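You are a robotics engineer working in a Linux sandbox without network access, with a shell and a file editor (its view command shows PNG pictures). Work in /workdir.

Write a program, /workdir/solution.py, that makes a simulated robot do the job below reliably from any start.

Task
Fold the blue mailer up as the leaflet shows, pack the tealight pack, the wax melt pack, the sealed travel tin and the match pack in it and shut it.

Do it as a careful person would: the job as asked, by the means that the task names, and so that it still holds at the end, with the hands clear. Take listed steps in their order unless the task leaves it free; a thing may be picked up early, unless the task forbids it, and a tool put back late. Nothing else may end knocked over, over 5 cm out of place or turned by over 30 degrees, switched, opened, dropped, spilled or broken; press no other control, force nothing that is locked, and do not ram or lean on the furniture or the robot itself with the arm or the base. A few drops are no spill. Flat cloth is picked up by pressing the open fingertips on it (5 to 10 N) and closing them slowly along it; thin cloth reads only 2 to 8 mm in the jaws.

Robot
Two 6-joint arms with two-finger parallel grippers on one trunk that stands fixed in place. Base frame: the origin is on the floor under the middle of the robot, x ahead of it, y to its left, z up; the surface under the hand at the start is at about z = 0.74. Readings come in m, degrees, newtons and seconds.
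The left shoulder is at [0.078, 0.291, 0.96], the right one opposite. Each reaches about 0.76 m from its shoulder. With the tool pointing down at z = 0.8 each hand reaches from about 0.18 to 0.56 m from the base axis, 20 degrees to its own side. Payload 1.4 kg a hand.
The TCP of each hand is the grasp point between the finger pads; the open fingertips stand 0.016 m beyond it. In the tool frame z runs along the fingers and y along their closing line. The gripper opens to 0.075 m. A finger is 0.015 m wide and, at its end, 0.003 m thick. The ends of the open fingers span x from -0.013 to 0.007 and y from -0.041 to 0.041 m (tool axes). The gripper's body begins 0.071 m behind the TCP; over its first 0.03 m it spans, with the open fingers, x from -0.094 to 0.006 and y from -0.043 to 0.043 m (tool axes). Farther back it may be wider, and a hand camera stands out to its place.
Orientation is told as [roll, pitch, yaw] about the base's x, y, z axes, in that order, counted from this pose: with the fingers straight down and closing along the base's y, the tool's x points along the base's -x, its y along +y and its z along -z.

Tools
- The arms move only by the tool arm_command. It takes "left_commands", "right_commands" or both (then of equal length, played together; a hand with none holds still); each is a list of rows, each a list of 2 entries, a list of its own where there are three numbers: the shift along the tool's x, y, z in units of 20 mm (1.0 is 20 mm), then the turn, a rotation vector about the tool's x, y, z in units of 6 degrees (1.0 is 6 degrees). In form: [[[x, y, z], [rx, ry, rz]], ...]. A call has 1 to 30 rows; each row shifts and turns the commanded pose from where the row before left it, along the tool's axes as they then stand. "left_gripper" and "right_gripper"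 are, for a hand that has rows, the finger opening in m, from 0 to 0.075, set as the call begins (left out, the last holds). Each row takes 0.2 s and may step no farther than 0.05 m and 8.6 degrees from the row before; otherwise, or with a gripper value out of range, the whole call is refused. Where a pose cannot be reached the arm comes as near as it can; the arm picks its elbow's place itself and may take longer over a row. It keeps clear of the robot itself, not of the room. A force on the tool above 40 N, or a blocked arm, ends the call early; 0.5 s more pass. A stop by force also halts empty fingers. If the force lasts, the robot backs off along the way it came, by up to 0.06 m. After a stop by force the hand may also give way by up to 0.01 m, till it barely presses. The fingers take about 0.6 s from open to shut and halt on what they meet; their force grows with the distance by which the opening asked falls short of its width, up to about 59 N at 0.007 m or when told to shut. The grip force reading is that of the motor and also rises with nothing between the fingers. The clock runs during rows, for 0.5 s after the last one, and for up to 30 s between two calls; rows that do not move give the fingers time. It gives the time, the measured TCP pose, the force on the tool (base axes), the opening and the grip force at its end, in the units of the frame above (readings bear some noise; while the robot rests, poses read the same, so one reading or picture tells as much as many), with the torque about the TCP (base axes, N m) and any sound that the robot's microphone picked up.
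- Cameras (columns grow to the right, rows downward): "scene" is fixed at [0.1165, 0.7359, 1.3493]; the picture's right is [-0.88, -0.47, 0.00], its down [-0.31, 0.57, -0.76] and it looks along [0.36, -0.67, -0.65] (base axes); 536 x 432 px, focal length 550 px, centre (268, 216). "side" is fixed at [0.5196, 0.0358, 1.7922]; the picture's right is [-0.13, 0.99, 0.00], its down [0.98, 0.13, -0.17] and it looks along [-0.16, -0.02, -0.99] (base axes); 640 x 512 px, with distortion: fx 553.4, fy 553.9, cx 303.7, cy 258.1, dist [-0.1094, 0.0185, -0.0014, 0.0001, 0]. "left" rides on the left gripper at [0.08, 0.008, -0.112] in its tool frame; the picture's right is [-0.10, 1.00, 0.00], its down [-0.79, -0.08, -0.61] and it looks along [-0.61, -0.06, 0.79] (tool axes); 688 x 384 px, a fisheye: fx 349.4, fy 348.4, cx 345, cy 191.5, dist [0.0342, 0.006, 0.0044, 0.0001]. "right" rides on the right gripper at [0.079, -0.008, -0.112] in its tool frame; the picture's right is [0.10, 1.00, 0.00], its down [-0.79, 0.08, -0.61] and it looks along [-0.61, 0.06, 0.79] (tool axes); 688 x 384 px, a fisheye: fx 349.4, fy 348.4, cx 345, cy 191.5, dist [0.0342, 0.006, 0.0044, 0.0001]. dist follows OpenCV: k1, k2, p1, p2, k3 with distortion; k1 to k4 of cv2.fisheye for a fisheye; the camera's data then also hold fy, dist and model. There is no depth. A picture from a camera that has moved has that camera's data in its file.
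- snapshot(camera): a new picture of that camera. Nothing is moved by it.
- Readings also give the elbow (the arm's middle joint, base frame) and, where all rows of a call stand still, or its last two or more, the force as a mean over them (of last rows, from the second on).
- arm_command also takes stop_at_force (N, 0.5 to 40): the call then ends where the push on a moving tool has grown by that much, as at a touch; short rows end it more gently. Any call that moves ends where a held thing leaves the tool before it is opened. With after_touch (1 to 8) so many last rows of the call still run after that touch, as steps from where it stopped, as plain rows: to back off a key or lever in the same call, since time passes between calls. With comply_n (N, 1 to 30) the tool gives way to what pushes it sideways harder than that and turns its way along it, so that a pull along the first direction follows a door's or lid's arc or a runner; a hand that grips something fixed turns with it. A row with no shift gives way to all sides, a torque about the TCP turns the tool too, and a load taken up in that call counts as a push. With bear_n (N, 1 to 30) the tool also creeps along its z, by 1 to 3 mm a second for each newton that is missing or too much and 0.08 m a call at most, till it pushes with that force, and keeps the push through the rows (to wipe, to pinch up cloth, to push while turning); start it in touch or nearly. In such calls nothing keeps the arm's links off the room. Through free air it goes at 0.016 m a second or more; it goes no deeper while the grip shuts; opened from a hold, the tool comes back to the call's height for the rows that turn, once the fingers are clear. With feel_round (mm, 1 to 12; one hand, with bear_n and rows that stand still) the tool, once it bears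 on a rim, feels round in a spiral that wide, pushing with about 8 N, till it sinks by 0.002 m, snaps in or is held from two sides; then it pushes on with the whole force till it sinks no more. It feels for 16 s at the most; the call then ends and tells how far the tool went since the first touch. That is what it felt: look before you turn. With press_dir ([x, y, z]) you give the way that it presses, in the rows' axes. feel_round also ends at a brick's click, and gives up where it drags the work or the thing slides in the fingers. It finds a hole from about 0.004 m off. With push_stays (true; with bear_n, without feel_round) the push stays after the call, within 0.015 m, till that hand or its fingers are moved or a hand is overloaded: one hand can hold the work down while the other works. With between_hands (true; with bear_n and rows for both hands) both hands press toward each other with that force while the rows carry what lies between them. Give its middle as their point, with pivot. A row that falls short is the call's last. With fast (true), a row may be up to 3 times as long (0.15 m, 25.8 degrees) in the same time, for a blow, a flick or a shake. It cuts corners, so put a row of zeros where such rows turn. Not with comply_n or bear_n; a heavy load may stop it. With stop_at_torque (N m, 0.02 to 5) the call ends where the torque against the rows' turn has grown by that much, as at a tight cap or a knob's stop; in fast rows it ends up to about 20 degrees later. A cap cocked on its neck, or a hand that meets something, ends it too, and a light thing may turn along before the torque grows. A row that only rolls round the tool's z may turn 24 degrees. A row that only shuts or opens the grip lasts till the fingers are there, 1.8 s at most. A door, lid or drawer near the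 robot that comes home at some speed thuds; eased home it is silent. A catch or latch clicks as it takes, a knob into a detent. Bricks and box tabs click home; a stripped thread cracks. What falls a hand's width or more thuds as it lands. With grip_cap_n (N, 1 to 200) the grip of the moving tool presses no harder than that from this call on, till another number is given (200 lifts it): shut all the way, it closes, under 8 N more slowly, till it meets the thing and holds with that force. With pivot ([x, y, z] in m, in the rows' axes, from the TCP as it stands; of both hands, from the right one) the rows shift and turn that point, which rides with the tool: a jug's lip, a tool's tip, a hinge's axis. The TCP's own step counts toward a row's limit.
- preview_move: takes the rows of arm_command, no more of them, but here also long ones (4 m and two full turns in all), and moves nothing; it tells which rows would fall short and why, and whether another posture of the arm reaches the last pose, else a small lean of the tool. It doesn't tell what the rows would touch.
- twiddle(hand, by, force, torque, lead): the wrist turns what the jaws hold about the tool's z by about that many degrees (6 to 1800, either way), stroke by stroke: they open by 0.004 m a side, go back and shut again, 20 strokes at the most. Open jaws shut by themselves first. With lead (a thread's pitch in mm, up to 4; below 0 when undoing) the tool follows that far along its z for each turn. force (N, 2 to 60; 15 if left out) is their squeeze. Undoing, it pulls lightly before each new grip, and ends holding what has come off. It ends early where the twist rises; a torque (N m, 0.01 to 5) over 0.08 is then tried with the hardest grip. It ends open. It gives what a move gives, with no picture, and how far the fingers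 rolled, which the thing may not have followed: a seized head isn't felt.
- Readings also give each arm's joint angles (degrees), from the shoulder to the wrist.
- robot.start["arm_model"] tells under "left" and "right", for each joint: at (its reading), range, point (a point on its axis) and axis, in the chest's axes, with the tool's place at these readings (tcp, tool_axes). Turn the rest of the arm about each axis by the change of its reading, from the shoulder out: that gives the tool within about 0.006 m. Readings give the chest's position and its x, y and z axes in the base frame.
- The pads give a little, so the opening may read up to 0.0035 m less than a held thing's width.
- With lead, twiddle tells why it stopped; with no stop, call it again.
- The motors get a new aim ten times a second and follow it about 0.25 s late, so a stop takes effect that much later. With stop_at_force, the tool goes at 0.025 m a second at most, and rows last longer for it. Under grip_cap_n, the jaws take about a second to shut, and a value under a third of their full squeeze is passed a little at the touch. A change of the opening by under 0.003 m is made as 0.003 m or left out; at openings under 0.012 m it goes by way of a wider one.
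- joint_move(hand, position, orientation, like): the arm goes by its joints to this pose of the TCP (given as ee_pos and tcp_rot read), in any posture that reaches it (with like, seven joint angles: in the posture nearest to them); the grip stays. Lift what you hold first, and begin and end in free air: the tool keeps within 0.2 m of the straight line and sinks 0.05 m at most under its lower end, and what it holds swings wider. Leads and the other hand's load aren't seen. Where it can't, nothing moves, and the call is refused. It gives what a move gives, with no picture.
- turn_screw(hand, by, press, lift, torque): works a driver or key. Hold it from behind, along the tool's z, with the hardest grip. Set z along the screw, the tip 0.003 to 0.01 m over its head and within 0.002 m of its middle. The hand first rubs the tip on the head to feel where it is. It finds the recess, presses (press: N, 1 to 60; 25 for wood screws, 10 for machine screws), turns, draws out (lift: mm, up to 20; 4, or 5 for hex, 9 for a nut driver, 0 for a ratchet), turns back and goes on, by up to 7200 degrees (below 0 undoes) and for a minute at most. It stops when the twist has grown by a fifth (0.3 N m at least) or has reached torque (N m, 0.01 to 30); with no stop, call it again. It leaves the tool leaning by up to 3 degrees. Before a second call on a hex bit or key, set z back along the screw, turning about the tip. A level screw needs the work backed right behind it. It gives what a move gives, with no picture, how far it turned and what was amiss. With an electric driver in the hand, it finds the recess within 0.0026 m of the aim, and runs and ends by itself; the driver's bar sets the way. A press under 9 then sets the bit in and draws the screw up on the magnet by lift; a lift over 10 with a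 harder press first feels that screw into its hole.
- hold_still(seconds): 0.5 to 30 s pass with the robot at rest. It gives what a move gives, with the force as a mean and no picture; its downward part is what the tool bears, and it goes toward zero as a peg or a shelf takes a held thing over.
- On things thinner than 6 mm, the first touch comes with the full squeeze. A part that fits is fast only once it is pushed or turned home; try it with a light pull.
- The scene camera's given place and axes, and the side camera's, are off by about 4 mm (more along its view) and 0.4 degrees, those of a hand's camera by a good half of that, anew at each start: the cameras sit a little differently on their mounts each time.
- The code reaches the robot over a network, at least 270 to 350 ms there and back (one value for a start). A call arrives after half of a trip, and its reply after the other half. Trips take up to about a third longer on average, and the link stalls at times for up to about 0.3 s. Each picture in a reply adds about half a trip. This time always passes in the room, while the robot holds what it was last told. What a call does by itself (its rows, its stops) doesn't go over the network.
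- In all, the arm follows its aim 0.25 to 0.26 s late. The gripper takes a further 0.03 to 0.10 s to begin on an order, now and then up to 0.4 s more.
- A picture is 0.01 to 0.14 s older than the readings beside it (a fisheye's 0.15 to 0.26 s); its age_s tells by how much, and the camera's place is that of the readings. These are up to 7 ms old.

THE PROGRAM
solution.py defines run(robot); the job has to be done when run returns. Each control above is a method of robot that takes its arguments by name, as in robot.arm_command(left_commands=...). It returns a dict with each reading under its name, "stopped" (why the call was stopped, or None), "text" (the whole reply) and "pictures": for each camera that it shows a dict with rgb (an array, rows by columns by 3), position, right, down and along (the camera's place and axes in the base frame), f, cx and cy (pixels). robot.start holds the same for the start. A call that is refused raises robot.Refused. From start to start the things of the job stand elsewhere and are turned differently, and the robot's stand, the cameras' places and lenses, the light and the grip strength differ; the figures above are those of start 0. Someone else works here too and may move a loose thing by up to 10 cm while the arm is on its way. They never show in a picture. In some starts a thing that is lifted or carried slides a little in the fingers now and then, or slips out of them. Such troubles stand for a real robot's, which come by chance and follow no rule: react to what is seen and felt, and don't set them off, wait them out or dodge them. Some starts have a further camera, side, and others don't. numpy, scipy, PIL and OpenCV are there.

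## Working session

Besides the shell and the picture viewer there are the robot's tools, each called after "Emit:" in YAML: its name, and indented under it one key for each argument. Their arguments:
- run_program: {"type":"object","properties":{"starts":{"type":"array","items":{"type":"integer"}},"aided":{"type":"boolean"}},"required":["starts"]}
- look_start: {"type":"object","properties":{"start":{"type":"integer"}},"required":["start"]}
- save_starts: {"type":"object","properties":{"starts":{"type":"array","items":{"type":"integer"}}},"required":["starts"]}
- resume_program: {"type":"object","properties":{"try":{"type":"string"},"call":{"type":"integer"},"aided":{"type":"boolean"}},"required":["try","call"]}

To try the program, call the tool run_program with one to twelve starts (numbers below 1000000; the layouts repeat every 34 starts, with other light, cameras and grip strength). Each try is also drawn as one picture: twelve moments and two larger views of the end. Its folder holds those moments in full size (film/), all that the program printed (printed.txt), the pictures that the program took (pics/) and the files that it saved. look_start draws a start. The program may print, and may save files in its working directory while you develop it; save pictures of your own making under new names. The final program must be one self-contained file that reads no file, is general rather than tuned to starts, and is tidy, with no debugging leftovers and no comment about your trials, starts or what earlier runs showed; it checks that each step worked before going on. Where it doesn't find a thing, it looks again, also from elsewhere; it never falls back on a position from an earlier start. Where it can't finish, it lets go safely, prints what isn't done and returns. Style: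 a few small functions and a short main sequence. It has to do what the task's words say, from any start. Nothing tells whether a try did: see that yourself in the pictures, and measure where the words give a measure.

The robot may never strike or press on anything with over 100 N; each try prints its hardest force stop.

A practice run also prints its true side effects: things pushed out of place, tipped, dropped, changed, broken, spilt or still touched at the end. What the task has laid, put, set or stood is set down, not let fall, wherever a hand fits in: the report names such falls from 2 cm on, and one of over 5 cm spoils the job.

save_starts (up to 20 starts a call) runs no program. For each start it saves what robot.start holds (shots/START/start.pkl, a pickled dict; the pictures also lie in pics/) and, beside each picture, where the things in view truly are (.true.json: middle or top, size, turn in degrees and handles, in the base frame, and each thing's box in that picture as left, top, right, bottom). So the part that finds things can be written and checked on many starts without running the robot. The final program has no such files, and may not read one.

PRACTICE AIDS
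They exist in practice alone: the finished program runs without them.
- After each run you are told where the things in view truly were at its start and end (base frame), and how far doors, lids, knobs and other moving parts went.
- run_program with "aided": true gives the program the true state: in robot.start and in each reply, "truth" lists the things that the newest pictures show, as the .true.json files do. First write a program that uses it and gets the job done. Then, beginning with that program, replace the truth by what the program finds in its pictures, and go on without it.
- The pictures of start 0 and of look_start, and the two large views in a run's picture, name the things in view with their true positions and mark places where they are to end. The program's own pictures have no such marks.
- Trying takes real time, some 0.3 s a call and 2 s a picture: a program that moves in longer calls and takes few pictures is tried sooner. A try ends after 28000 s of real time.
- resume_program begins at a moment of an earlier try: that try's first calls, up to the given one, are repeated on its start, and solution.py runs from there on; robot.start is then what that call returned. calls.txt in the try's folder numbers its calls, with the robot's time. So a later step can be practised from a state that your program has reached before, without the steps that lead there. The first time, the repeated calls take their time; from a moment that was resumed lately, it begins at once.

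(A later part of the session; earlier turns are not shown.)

```bash
cd /workdir; cat src/base.py src/blank.py src/see.py
```

```text
import numpy as np
import cv2
from scipy.optimize import least_squares
from scipy.spatial.transform import Rotation as Rot

DOWN = np.diag([-1.0, 1.0, -1.0])


def unit(v):
    v = np.asarray(v, float)
    return v / np.linalg.norm(v)


def turn(axis, degrees):
    return cv2.Rodrigues(unit(axis) * np.radians(degrees))[0]


def pose(p, R=np.eye(3)):
    T = np.eye(4)
    T[:3, :3], T[:3, 3] = R, p
    return T


def apply(T, P):
    return np.asarray(P, float) @ T[:3, :3].T + T[:3, 3]


def rpy(r, p, y):
    return Rot.from_euler('xyz', [r, p, y], degrees=True).as_matrix() @ DOWN


def rotvec(R):
    return Rot.from_matrix(R).as_rotvec()


def blend(A, B, s):
    w = rotvec(A[:3, :3].T @ B[:3, :3])
    return pose(A[:3, 3] + s * (B[:3, 3] - A[:3, 3]), A[:3, :3] @ Rot.from_rotvec(s * w).as_matrix())


def apart(A, B):
    return np.linalg.norm(A[:3, 3] - B[:3, 3]), np.degrees(np.linalg.norm(rotvec(A[:3, :3].T @ B[:3, :3])))


class Kin:
    def __init__(self, model, chest):
        use = [0, 1, 3, 4, 5, 6]
        self.at = np.radians(np.array(model['at'])[use])
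        self.lo, self.hi = np.radians(np.array(model['range'])[use]).T
        self.point = np.array(model['point'])[use] + chest
        self.axis = np.array([unit(a) for a in np.array(model['axis'])[use]])
        R = Rot.from_matrix(np.array(model['tool_axes']).T).as_matrix()
        self.tool = pose(np.array(model['tcp']) + chest, R)
        self.K = [np.cross(np.eye(3), a) for a in self.axis]

    def fk(self, q):
        R, t, pts, axes = np.eye(3), np.zeros(3), [], []
        for K, a, p, d in zip(self.K, self.axis, self.point, q - self.at):
            pts.append(R @ p + t)
            axes.append(R @ a)
            J = np.eye(3) + np.sin(d) * K + (1 - np.cos(d)) * K @ K
            t, R = t + R @ (p - J @ p), R @ J
        return pose(t, R) @ self.tool, np.array(pts), np.array(axes)

    def jac(self, q):
        T, pts, axes = self.fk(q)
        return T, np.vstack([np.cross(axes, T[:3, 3] - pts).T, axes.T])

    def ik(self, T, q=None):
        q = self.at.copy() if q is None else q.copy()
        for _ in range(60):
            F, J = self.jac(q)
            e = np.r_[T[:3, 3] - F[:3, 3], cv2.Rodrigues(T[:3, :3] @ F[:3, :3].T)[0].ravel()]
            if np.abs(e).max() < 2e-5:
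                return q, np.degrees(min((q - self.lo).min(), (self.hi - q).min()))
            d = J.T @ np.linalg.solve(J @ J.T + 1e-4 * np.eye(6), e)
            q = np.clip(q + d * min(1, 0.4 / np.abs(d).max()), self.lo - 0.7, self.hi + 0.7)
        return q, -99.0


def project(p, P):
    d = np.asarray(P, float) - np.asarray(p['position'])
    x, y, z = d @ np.asarray(p['right']), d @ np.asarray(p['down']), d @ np.asarray(p['along'])
    if p.get('model') == 'fisheye':
        r = np.hypot(x, y) + 1e-12
        t, k = np.arctan2(r, z), p['dist']
        t = t * (1 + k[0] * t ** 2 + k[1] * t ** 4 + k[2] * t ** 6 + k[3] * t ** 8)
        u, v = x / r * t, y / r * t
    else:
        u, v = x / z, y / z
        if 'dist' in p:
            k1, k2, p1, p2, k3 = p['dist']
            r2 = u * u + v * v
            g = 1 + k1 * r2 + k2 * r2 ** 2 + k3 * r2 ** 3
            u, v = u * g + 2 * p1 * u * v + p2 * (r2 + 2 * u * u), v * g + p1 * (r2 + 2 * v * v) + 2 * p2 * u * v
    return np.stack([p['cx'] + p['f'] * u, p['cy'] + p.get('fy', p['f']) * v], -1)
from base import *

CARD = 0.0025


def mirrored(points):
    return points + [(-x, y) for x, y in points[::-1]]


def build_panels():
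    """name -> (parent, point on the crease, its axis, outline) in mm, in the flat blank's frame."""
    X, Y = np.array([1.0, 0, 0]), np.array([0, 1.0, 0])
    panels = {
        'base': (None, None, None, mirrored([(93, -59), (93, 59)])),
        'front': ('base', (0, -59), -X, mirrored([(0, -106), (6, -108), (9, -112), (10, -116.5), (90, -116.5), (90, -59)])),
        'back': ('base', (0, 59), X, mirrored([(90, 59), (90, 117)])),
        'lid': ('back', (0, 117), X, mirrored([(82, 117), (82, 231.4)])),
        'tuck': ('lid', (0, 231.4), X, mirrored([(77.5, 231.4), (77.5, 264), (75, 273), (69, 280), (60, 283)])),
    }
    ear = [(90, 62), (140, 62), (145, 66), (145, 98), (121, 112), (90, 115)]
    for side, s in (('L', -1), ('R', 1)):
        parts = {
            'outer': ('base', 93.2, [(93.2, -59.5), (151.2, -59.5), (151.2, 59.5), (93.2, 59.5)]),
            'top': ('outer' + side, 151.2, [(151.2, -55.5), (158, -55.5), (158, 55.5), (151.2, 55.5)]),
            'inner': ('top' + side, 158, [(158, -55.5), (214, -52.5), (214, 52.5), (158, 55.5)]),
            'fear': ('front', 90, [(x, -y) for x, y in ear[::-1]]),
            'bear': ('back', 90, ear),
            'wing': ('lid', 82, [(82, 120), (92, 122), (103, 129), (113, 139), (122, 152), (131, 168), (131, 207), (82, 225)]),
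        }
        for name, (parent, x, outline) in parts.items():
            panels[name + side] = (parent, (s * x, 0), -s * Y, [(s * u, v) for u, v in outline][::s])
    return panels


PANELS = build_panels()


def panel_poses(angles):
    poses = {'base': np.eye(4)}
    for name, (parent, point, axis, _) in PANELS.items():
        if parent:
            R, p = turn(axis, angles.get(name, 0.0)), np.array([*point, CARD * 500]) / 1000
            poses[name] = poses[parent] @ pose(p - R @ p, R)
    return poses
from base import *
from blank import *

SLOTS = [[(sx * 84, sy * 18.5), (sx * 84, sy * 43.5), (sx * 89, sy * 43.5), (sx * 89, sy * 18.5)][::sx * sy] for sx in (-1, 1) for sy in (-1, 1)]


def edge_samples(spacing=4.0):
    """Points along every panel's outline: panel number, point, direction of the edge."""
    rows = []
    for k, (name, panel) in enumerate(PANELS.items()):
        for outline in [panel[3]] + (SLOTS if name == 'base' else []):
            for a, b in zip(np.array(outline, float), np.roll(outline, -1, 0)):
                n = int(np.linalg.norm(b - a) / spacing)
                rows += [[k, *(a + (b - a) * (i + 0.5) / n) / 1000, CARD / 2, *unit(b - a), 0] for i in range(n)]
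    rows = np.array(rows)
    return rows[:, 0].astype(int), rows[:, 1:4], rows[:, 4:]


def panel_masks():
    masks = np.zeros((len(PANELS), 900, 900), np.uint8)
    for mask, (name, panel) in zip(masks, PANELS.items()):
        for outline, value in [(panel[3], 1)] + [(s, 0) for s in SLOTS if name == 'base']:
            cv2.fillPoly(mask, [np.int32((np.array(outline) + (225, 140)) * 32)], value, shift=4)
    return masks


EDGE_PANEL, EDGE_POINT, EDGE_ALONG = edge_samples()
MASKS = panel_masks()


def cast(frames, origin, rays):
    """For rays from origin: the number of the first panel met (-1: none) and how far along the ray it is."""
    first, depth = np.full(len(rays), -1), np.full(len(rays), np.inf)
    for k, T in enumerate(frames):
        o, d = T[:3, :3].T @ (origin - T[:3, 3]), rays @ T[:3, :3]
        t = (CARD / 2 - o[2]) / (d[:, 2] + 1e-12)
        cell = np.clip((o[:2] + t[:, None] * d[:, :2] + (0.225, 0.14)) * 2000 + 0.5, 0, 899).astype(int)
        hit = (t > 0) & (t < depth) & (MASKS[k, cell[:, 1], cell[:, 0]] > 0)
        first[hit], depth[hit] = k, t[hit]
    return first, depth


def frames_of(M, angles):
    return np.array([M @ T for T in panel_poses(angles).values()])


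def camera_pose(pic):
    return pose(pic['position'], Rot.from_matrix(np.array([pic['right'], pic['down'], pic['along']]).T).as_matrix())


def posed(pic, C):
    return dict(pic, position=C[:3, 3], right=C[:3, 0], down=C[:3, 1], along=C[:3, 2])


def sample(image, uv):
    uv = uv.astype(np.float32)
    return cv2.remap(image, uv[..., 0], uv[..., 1], cv2.INTER_LINEAR, borderMode=cv2.BORDER_REPLICATE)


def blueness(rgb):
    rgb = rgb.astype(np.float32)
    return (rgb[..., 2] - rgb[..., 0]) / (rgb[..., 2] + rgb[..., 0] + 12)


def find_edges(pic, frames, reach):
    """Seeks the blank's visible outline in a picture, up to reach pixels from where the model puts it."""
    F, eye = frames[EDGE_PANEL], np.asarray(pic['position'])
    R = F[:, :3, :3]
    P = np.einsum('nij,nj->ni', R, EDGE_POINT) + F[:, :3, 3]
    along, normal = np.einsum('nij,nj->ni', R, EDGE_ALONG), R[:, :, 2]
    out = np.cross(P - eye, along)
    out *= (np.sign(np.sum(out * np.cross(along, normal), 1)) / (np.linalg.norm(out, axis=1) + 1e-12))[:, None]
    face = np.sign(np.sum(out * normal, 1))[:, None] * CARD / 2
    own, near = cast(frames, eye, P - 0.0012 * out - eye)
    behind, _ = cast(frames, eye, P + 0.002 * out - eye)
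    P = P + face * normal
    uv = project(pic, P)
    t = project(pic, P + 0.001 * along) - uv
    n = np.c_[t[:, 1], -t[:, 0]] / (np.linalg.norm(t, axis=1, keepdims=True) + 1e-9)
    n *= np.sign(np.sum(n * (project(pic, P + 0.001 * out) - uv), 1))[:, None]
    h, w = pic['rgb'].shape[:2]
    ok = (own == EDGE_PANEL) & (behind < 0) & (uv > 3).all(1) & (uv < (w - 4, h - 4)).all(1) & ((P - eye) @ pic['along'] > 0.02)
    if ok.sum() < 5:
        return None
    i = np.flatnonzero(ok)
    s = np.arange(-reach - 3, reach + 3.1, 0.5)
    side = np.c_[n[i, 1], -n[i, 0]][:, None]
    line = uv[i, None] + s[None, :, None] * n[i, None]
    rgb = sum(sample(pic['rgb'], line + d * side).astype(np.float32) for d in (-1, 0, 1)) / 3
    blue, red = blueness(rgb), rgb[..., 0]
    fall = (blue[:, 2:-10] - blue[:, 10:-2]) * (blue[:, :-12] > 0.06) * (blue[:, 12:] < -0.03) * (red[:, 12:] > 50)
    j = np.argmax(fall * np.exp(-0.25 * (s[6:-6] / reach) ** 2), 1)
    rows = np.arange(len(i))[:, None]
    window = (rgb[..., 0] - 0.5 * rgb[..., 2])[rows, j[:, None] + np.arange(13)]
    low, high = window[:, :6].min(1, keepdims=True), window[:, 7:].max(1, keepdims=True)
    rise = np.clip((window - low) / (high - low + 1e-6), 0, 1)
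    rise[np.arange(13) < np.argmin(window[:, :6], 1)[:, None]] = 0
    rise[np.arange(13) > 7 + np.argmax(window[:, 7:], 1)[:, None]] = 1
    offset = s[6 + j] + 3.25 - 0.5 * rise.sum(1)
    good = fall[rows[:, 0], j] > 0.12
    i, offset = i[good], offset[good]
    return dict(panel=EDGE_PANEL[i], point=EDGE_POINT[i] + face[i] * [0, 0, 1], uv=uv[i] + offset[:, None] * n[i], normal=n[i], sought=int(ok.sum()))


def edge_misfit(pic, frames, e):
    F = frames[e['panel']]
    P = np.einsum('nij,nj->ni', F[:, :3, :3], e['point']) + F[:, :3, 3]
    return np.sum((project(pic, P) - e['uv']) * e['normal'], 1)


def twist(x):
    return pose(x[:3], cv2.Rodrigues(x[3:6])[0])


def fit_edges(model, spread, reaches, x=None):
    """Robust fit of the parameters x (prior: zero +- spread); model(x) gives the pictures and the panels' frames."""
    spread = np.asarray(spread, float)
    x = np.zeros(len(spread)) if x is None else x.copy()
    for reach in reaches:
        pics, frames = model(x)
        edges = [find_edges(p, frames, reach) for p in pics]

        def misfit(x):
            pics, frames = model(x)
            return np.concatenate([edge_misfit(p, frames, e) for p, e in zip(pics, edges) if e] + [[]])
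        r0, x0 = misfit(x), x.copy()
        J = np.array([(misfit(x + d) - r0) / 1e-3 for d in np.diag(spread * 1e-3)]).T
        for scale in np.geomspace(reach / 2, max(0.5, reach / 8), 8):
            r = r0 + J @ ((x - x0) / spread)
            w = 0.25 / (1 + (r / scale) ** 2) ** 2 / max(1, scale) ** 2
            H = J.T @ (J * w[:, None]) + np.eye(len(x))
            x = x - spread * np.linalg.solve(H, J.T @ (w * r) + x / spread)
    r = misfit(x)
    return x, dict(cov=np.linalg.inv(H) * np.outer(spread, spread), r=r, edges=edges, good=int((abs(r) < 1.2).sum()))


def find_tip(pic, guess):
    """The pixel of the dark fingertip's apex near guess, or None."""
    u, v = np.int32(guess) - (24, 22)
    light = cv2.resize(pic['rgb'][v:v + 50, u:u + 48].max(2).astype(np.float32), None, fx=4, fy=4, interpolation=cv2.INTER_CUBIC)
    finger, ground = np.percentile(light[150:], 15), np.median(light[:30])
    if ground < 1.5 * finger + 10:
        return None
    _, labels = cv2.connectedComponents(np.uint8(light < (finger + ground) / 2))
    rows, cols = np.nonzero(labels == np.argmax(np.bincount(labels[-1], minlength=2)[1:]) + 1)
    if len(rows) < 800 or rows.min() < 8:
        return None
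    top = rows < rows.min() + 10
    return np.array([u + (cols[top].mean() + 0.5) / 4 - 0.5, v + rows.min() / 4 - 0.5])
```

```bash
cd /workdir; cat src/rig.py src/fold.py
```

```text
from base import *
from blank import *
from see import *

TABLE = 0.74
SPRING = np.array([80, 80, 80, 10, 10, 10.0])
FLEX = np.array([0.31, 0.07, 0.03, 0.04, 0.1, 0.11])
APEX = np.array([[0.007, -0.0385, 0.0133], [0.007, 0.0385, 0.0133]])
NAME = {'L': 'left', 'R': 'right'}
FOLDS = list(PANELS)[1:]


class Belief:
    """A Gaussian over the arms' and cameras' errors, the mailer's place and its fold angles."""
    ARM = [0.05] * 6 + [0.004] * 3 + [0.008] * 3
    CAMERA = [0.004, 0.004, 0.007] + [0.007] * 3
    PARTS = dict(left=ARM, right=ARM, scene=CAMERA, side=CAMERA, jitter=[0.0006] * 3 + [0.002] * 3,
                 place=[0.02, 0.02, 0.1], **{name: [0.05] for name in FOLDS})

    def __init__(self):
        ends = np.cumsum([len(v) for v in self.PARTS.values()])
        self.index = {k: np.arange(e - len(v), e) for (k, v), e in zip(self.PARTS.items(), ends)}
        self.x = np.zeros(ends[-1])
        self.cov = np.diag(np.concatenate(list(self.PARTS.values())) ** 2)

    def get(self, name, x=None):
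        return (self.x if x is None else x)[self.index[name]]

    def reset(self, name, value, spread):
        i = self.index[name]
        self.x[i], self.cov[i], self.cov[:, i] = value, 0, 0
        self.cov[i, i] = np.square(spread)

    def loosen(self, name, spread):
        i = self.index[name]
        self.cov[i, i] += np.square(spread)

    def place(self, x=None):
        p = self.get('place', x)
        return pose([p[0], p[1], TABLE], turn([0, 0, 1], np.degrees(p[2])))

    def angles(self, x=None):
        return {name: float(self.get(name, x)[0]) for name in FOLDS}

    def frames(self, x=None):
        return frames_of(self.place(x), self.angles(x))

    def update(self, views, reaches):
        """Fits the belief to the edges in the views: (camera, function from the state to the posed picture)."""
        self.reset('jitter', 0, self.PARTS['jitter'])
        sigma = np.sqrt(np.diag(self.cov))
        parts = {camera for camera, _ in views} | {'jitter', 'place'} | {f for f in FOLDS if sigma[self.index[f]] > 0.1}
        active = np.concatenate([self.index[k] for k in parts])
        prior, x = np.linalg.inv(self.cov / np.outer(sigma, sigma)), self.x.copy()
        for reach in reaches:
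            frames = self.frames(x)
            found = [(view, find_edges(view(x), frames, reach)) for _, view in views]
            found = [(view, e) for view, e in found if e]
            if not found:
                return 0

            def misfit(x):
                frames = self.frames(x)
                return np.concatenate([edge_misfit(view(x), frames, e) for view, e in found])
            r0, x0 = misfit(x), x.copy()
            J = np.zeros((len(r0), len(x)))
            for i in active:
                J[:, i] = (misfit(x + np.eye(len(x))[i] * sigma[i] * 0.01) - r0) * 100
            for scale in np.geomspace(reach / 2, max(0.5, reach / 8), 8):
                r = r0 + J @ ((x - x0) / sigma)
                w = 0.25 / (1 + (r / scale) ** 2) ** 2 / max(1, scale) ** 2
                H = J.T @ (J * w[:, None]) + prior
                x = x - sigma * np.linalg.solve(H, J.T @ (w * r) + prior @ ((x - self.x) / sigma))
        self.x, self.cov = x, np.linalg.inv(H) * np.outer(sigma, sigma)
        self.found = found
        return int((abs(misfit(x)) < 1.2).sum())


class Hand:
    """One arm: turns true poses and forces into commands, and readings into true poses and forces."""

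    def __init__(self, rig, side):
        start = rig.robot.start
        self.rig, self.name = rig, NAME[side]
        self.kin = Kin(start['arm_model'][self.name], np.array(start['chest position']))
        self.cmd = self.read()
        self.mount = np.linalg.inv(self.cmd) @ camera_pose(start['pictures'][self.name])
        self.shift = np.zeros(3)

    def reading(self, key):
        return self.rig.last[self.name + '_' + key]

    def read(self):
        return pose(self.reading('ee_pos'), rpy(*self.reading('tcp_rot')))

    def solve(self, T):
        return self.kin.ik(T, np.radians(self.reading('joint angles'))[[0, 1, 3, 4, 5, 6]])[0]

    def bent(self, read):
        q = self.solve(read)
        return q + FLEX * (q - self.solve(self.cmd))

    def corrected(self, q, x=None):
        e = self.rig.belief.get(self.name, x)
        T = self.kin.fk(q + e[:6])[0]
        return pose(T[:3, 3] + e[6:9], cv2.Rodrigues(e[9:])[0] @ T[:3, :3])

    def true(self):
        return self.corrected(self.bent(self.read()))

    def command(self, T, force=(0, 0, 0), point=None):
        """The command under which the tool stands at T while it pushes with force at point."""
        e = self.rig.belief.get(self.name)
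        q = self.solve(pose(T[:3, 3] - e[6:9], cv2.Rodrigues(-e[9:])[0] @ T[:3, :3]))
        lever = T[:3, :3] @ [0, 0, 0.015] if point is None else point - T[:3, 3]
        torque = self.kin.jac(q)[1].T @ np.r_[force, np.cross(lever, force)]
        sprung = torque / SPRING
        sprung /= max(1, np.degrees(abs(sprung).max()) / 13)
        return self.kin.fk(q - e[:6] + (1 + FLEX) * sprung)[0]

    def push(self):
        """The force that the fingertips exert, from how far the joints are sprung."""
        q = self.solve(self.read())
        T, J = self.kin.jac(q)
        A = J[:3].T + np.cross(J[3:].T, T[:3, :3] @ [0, 0, 0.015])
        return np.linalg.lstsq(A / SPRING[:, None], self.solve(self.cmd) - q, rcond=None)[0]

    def view(self, pic):
        q = self.bent(camera_pose(pic) @ np.linalg.inv(self.mount))
        belief, mount = self.rig.belief, pose(-self.shift) @ self.mount
        return lambda x: posed(pic, self.corrected(q, x) @ twist(belief.get('jitter', x)) @ mount)

    def tip_shift(self, pic):
        """Where the open fingertips stand in the hand camera's picture, as a shift of the tool."""
        pic = posed(pic, self.mount)
        tips = [find_tip(pic, uv) for uv in project(pic, APEX)]
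        if any(t is None for t in tips):
            return None
        fit = least_squares(lambda m: (project(pic, APEX + m / 1000) - tips).ravel(), np.zeros(3))
        return fit.x / 1000 if abs(fit.fun).max() < 1.5 else None


class Rig:
    def __init__(self, robot):
        self.robot, self.last, self.belief = robot, robot.start, Belief()
        self.hands = {side: Hand(self, side) for side in 'LR'}

    def send(self, paths, step=0.02, deg=6.0, grip=None, wait=0, **options):
        """Plays the commanded poses of both hands together; False if the robot stopped short."""
        grip = grip or {}
        paths = {h: [self.hands[h].cmd] + paths.get(h, []) for h in {*paths, *grip}}
        n = max(2, *map(len, paths.values()))
        paths = {h: p + p[-1:] * (n - len(p)) for h, p in paths.items()}
        ways = {h: p[:1] for h, p in paths.items()}
        for i in range(1, n):
            gaps = [apart(p[i - 1], p[i]) for p in paths.values()]
            k = max(1, *(int(np.ceil(max(d / step, a / deg) - 1e-6)) for d, a in gaps))
            for h, p in paths.items():
                ways[h] += [blend(p[i - 1], p[i], (j + 1) / k) for j in range(k)]
        ways = {h: w + w[-1:] * wait for h, w in ways.items()}
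        for first in range(0, max(map(len, ways.values())) - 1, 30):
            call = dict(options)
            for h, way in ways.items():
                way = way[first:first + 31]
                steps = [np.linalg.inv(A) @ B for A, B in zip(way, way[1:])]
                call[NAME[h] + '_commands'] = [[(D[:3, 3] / 0.02).tolist(), (np.degrees(rotvec(D[:3, :3])) / 6).tolist()] for D in steps]
                if h in grip:
                    call[NAME[h] + '_gripper'] = float(grip[h])
                self.hands[h].cmd = way[-1]
            self.last = self.robot.arm_command(**call)
            odd = [l for l in self.last['text'].split('\n') if 'reach' in l or 'sound' in l or 'heard' in l]
            if odd or self.last['stopped']:
                print('  !!', self.last['clock'], self.last['stopped'], odd)
            if self.last['stopped']:
                for h in ways:
                    self.hands[h].cmd = self.hands[h].read()
                return False
        return True

    def move(self, **options):
        """Moves the hands (L=, R=) through true poses; a tuple adds the force to push with there."""
        paths = {h: options.pop(h) for h in 'LR' if h in options}
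        paths = {h: p if isinstance(p, list) else [p] for h, p in paths.items()}
        return self.send({h: [self.hands[h].command(*(a if isinstance(a, tuple) else (a,))) for a in p] for h, p in paths.items()}, **options)

    def view(self, camera):
        reply = self.robot.snapshot(camera=camera)
        self.truth = reply.get('truth')
        pic = self.pic = reply['pictures'][camera]
        for hand in self.hands.values():
            if hand.name == camera:
                return camera, hand.view(pic)
        return camera, lambda x: posed(pic, camera_pose(pic) @ twist(self.belief.get(camera, x)))
from rig import *

X, Y, Z = np.eye(3)
SIGN = {'L': -1, 'R': 1}
OTHER = {'L': 'R', 'R': 'L'}
TIP = np.array([0.001, 0.0, 0.0153])
SPRING_BACK = 21


def aim(spin=0, out=0, back=0):
    """Axes of the right hand in the mailer's frame: fingers down and closing along x, camera in front;
    then spun about z, and its body leant backward and outward."""
    return turn(Y, out) @ turn(X, -back) @ turn(Z, spin) @ np.array([[0, -1, 0], [-1, 0, 0], [0, 0, -1.0]])


def spot(M, side, point, axes, pad=0, force=(0, 0, 0)):
    """Pose, force and contact point of a hand whose fingertip is at point (mm, in the frame M).
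    All is told for the right hand and mirrored for the left; pad is the tip's offset along the closing line."""
    mirror = np.diag([SIGN[side], 1, 1])
    P = apply(M, mirror @ point / 1000)
    R = M[:3, :3] @ mirror @ axes @ np.diag([1, SIGN[side], 1])
    return pose(P - R @ (TIP + SIGN[side] * pad / 1000 * Y), R), M[:3, :3] @ mirror @ force, P


def on_panel(angles, side, panel, point):
    """A point of a panel (mm, as for the right hand) in the mailer's frame."""
    mirror = np.diag([SIGN[side], 1, 1])
    return mirror @ apply(panel_poses(angles)[panel], mirror @ point / 1000) * 1000


class Arc:
    """The way of a fingertip that rides at a point of a panel while a crease turns."""

    def __init__(self, job, side, crease, point, axes, panel=None, pad=0, **bent):
        self.job, self.side, self.crease, self.point, self.axes, self.pad = job, side, crease, np.array(point, float), axes, pad
        self.panel, self.angles = panel or crease, {**job.belief.angles(), **bent}
        self.centre = (self.at(0) + self.at(180)) / 2
        self.radius = np.linalg.norm(self.at(0) - self.centre)

    def at(self, angle):
        return on_panel({**self.angles, self.crease: angle}, self.side, self.panel, self.point)

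    def outward(self, angle):
        return (self.at(angle) - self.centre) / self.radius

    def spot(self, angle, across=0.0, along=0.0, shift=(0, 0, 0)):
        force = across * self.outward(angle + 90) - along * self.outward(angle)
        axes = self.axes(angle) if callable(self.axes) else self.axes
        return spot(self.job.belief.place(), self.side, self.at(angle) + shift, axes, self.pad, force)

    def felt(self, near):
        """The angle at which the fingertip stands, and how hard it turns the panel."""
        tip, force = self.job.feel(self.side, self.pad)
        d = tip - self.centre
        angle = near + np.degrees(np.arctan2(d @ self.outward(near + 90), d @ self.outward(near)))
        return angle, force @ self.outward(angle + 90)


class Job:
    def __init__(self, rig):
        self.rig, self.belief, self.holder = rig, rig.belief, None

    def spot(self, side, point, axes, pad=0, force=(0, 0, 0)):
        return spot(self.belief.place(), side, np.array(point, float), axes, pad, np.array(force, float))

    def feel(self, side, pad=0):
        """A fingertip's place (mm) and push in the mailer's frame, told as for the right hand."""
        hand, back = self.rig.hands[side], np.diag([SIGN[side], 1, 1, 1]) @ np.linalg.inv(self.belief.place())
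        return apply(back @ hand.true(), TIP + SIGN[side] * pad / 1000 * Y) * 1000, back[:3, :3] @ hand.push()

    def hold(self, side, point, axes, press=10, above=70):
        """Pins the mailer to the table with closed fingertips."""
        p = np.array([*point, 4.0])
        self.rig.move(**{side: self.spot(side, p + above * Z, axes)}, grip={side: 0}, step=0.03, deg=8)
        self.rig.move(**{side: [self.spot(side, p + 10 * Z, axes), self.spot(side, p, axes), self.spot(side, p, axes, force=-press * Z)]}, step=0.012)
        self.holder = side, self.spot(side, p, axes, force=-press * Z)

    def let_go(self, above=70):
        side, (T, _, P) = self.holder
        self.holder = None
        self.rig.move(**{side: [T, pose(above / 1000 * Z) @ T]}, step=0.015)

    def work(self, side, spots, **options):
        """Moves the working hand, while the holding hand takes up most of its sideways push."""
        paths = {side: spots}
        if self.holder:
            other, (T, press, P) = self.holder
            paths[other] = [(T, press - 0.5 * s[1] * [1, 1, 0] - 0.7 * np.linalg.norm(s[1]) * Z, P) for s in spots]
        return self.rig.move(**paths, **options)

    def sweep(self, arc, start, end, across, along=0.0, stride=20):
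        """Turns a panel along an arc, pushing as hard as it proves to need. Gives the angle reached."""
        aimed = start
        for _ in range(int((end - start) / stride) + 5):
            goal = min(end, aimed + stride)
            self.work(arc.side, [arc.spot(a, across, along) for a in np.linspace(aimed, goal, 3)[1:]], step=0.007)
            aimed = goal
            reached, across = arc.felt(aimed)
            say(self.rig, '%s %.0f>%.1f T%.1f' % (arc.crease, aimed, reached, across), arc.side, arc.pad * SIGN[arc.side])
            if aimed == end and reached > end - 1.5:
                break
        return reached
```

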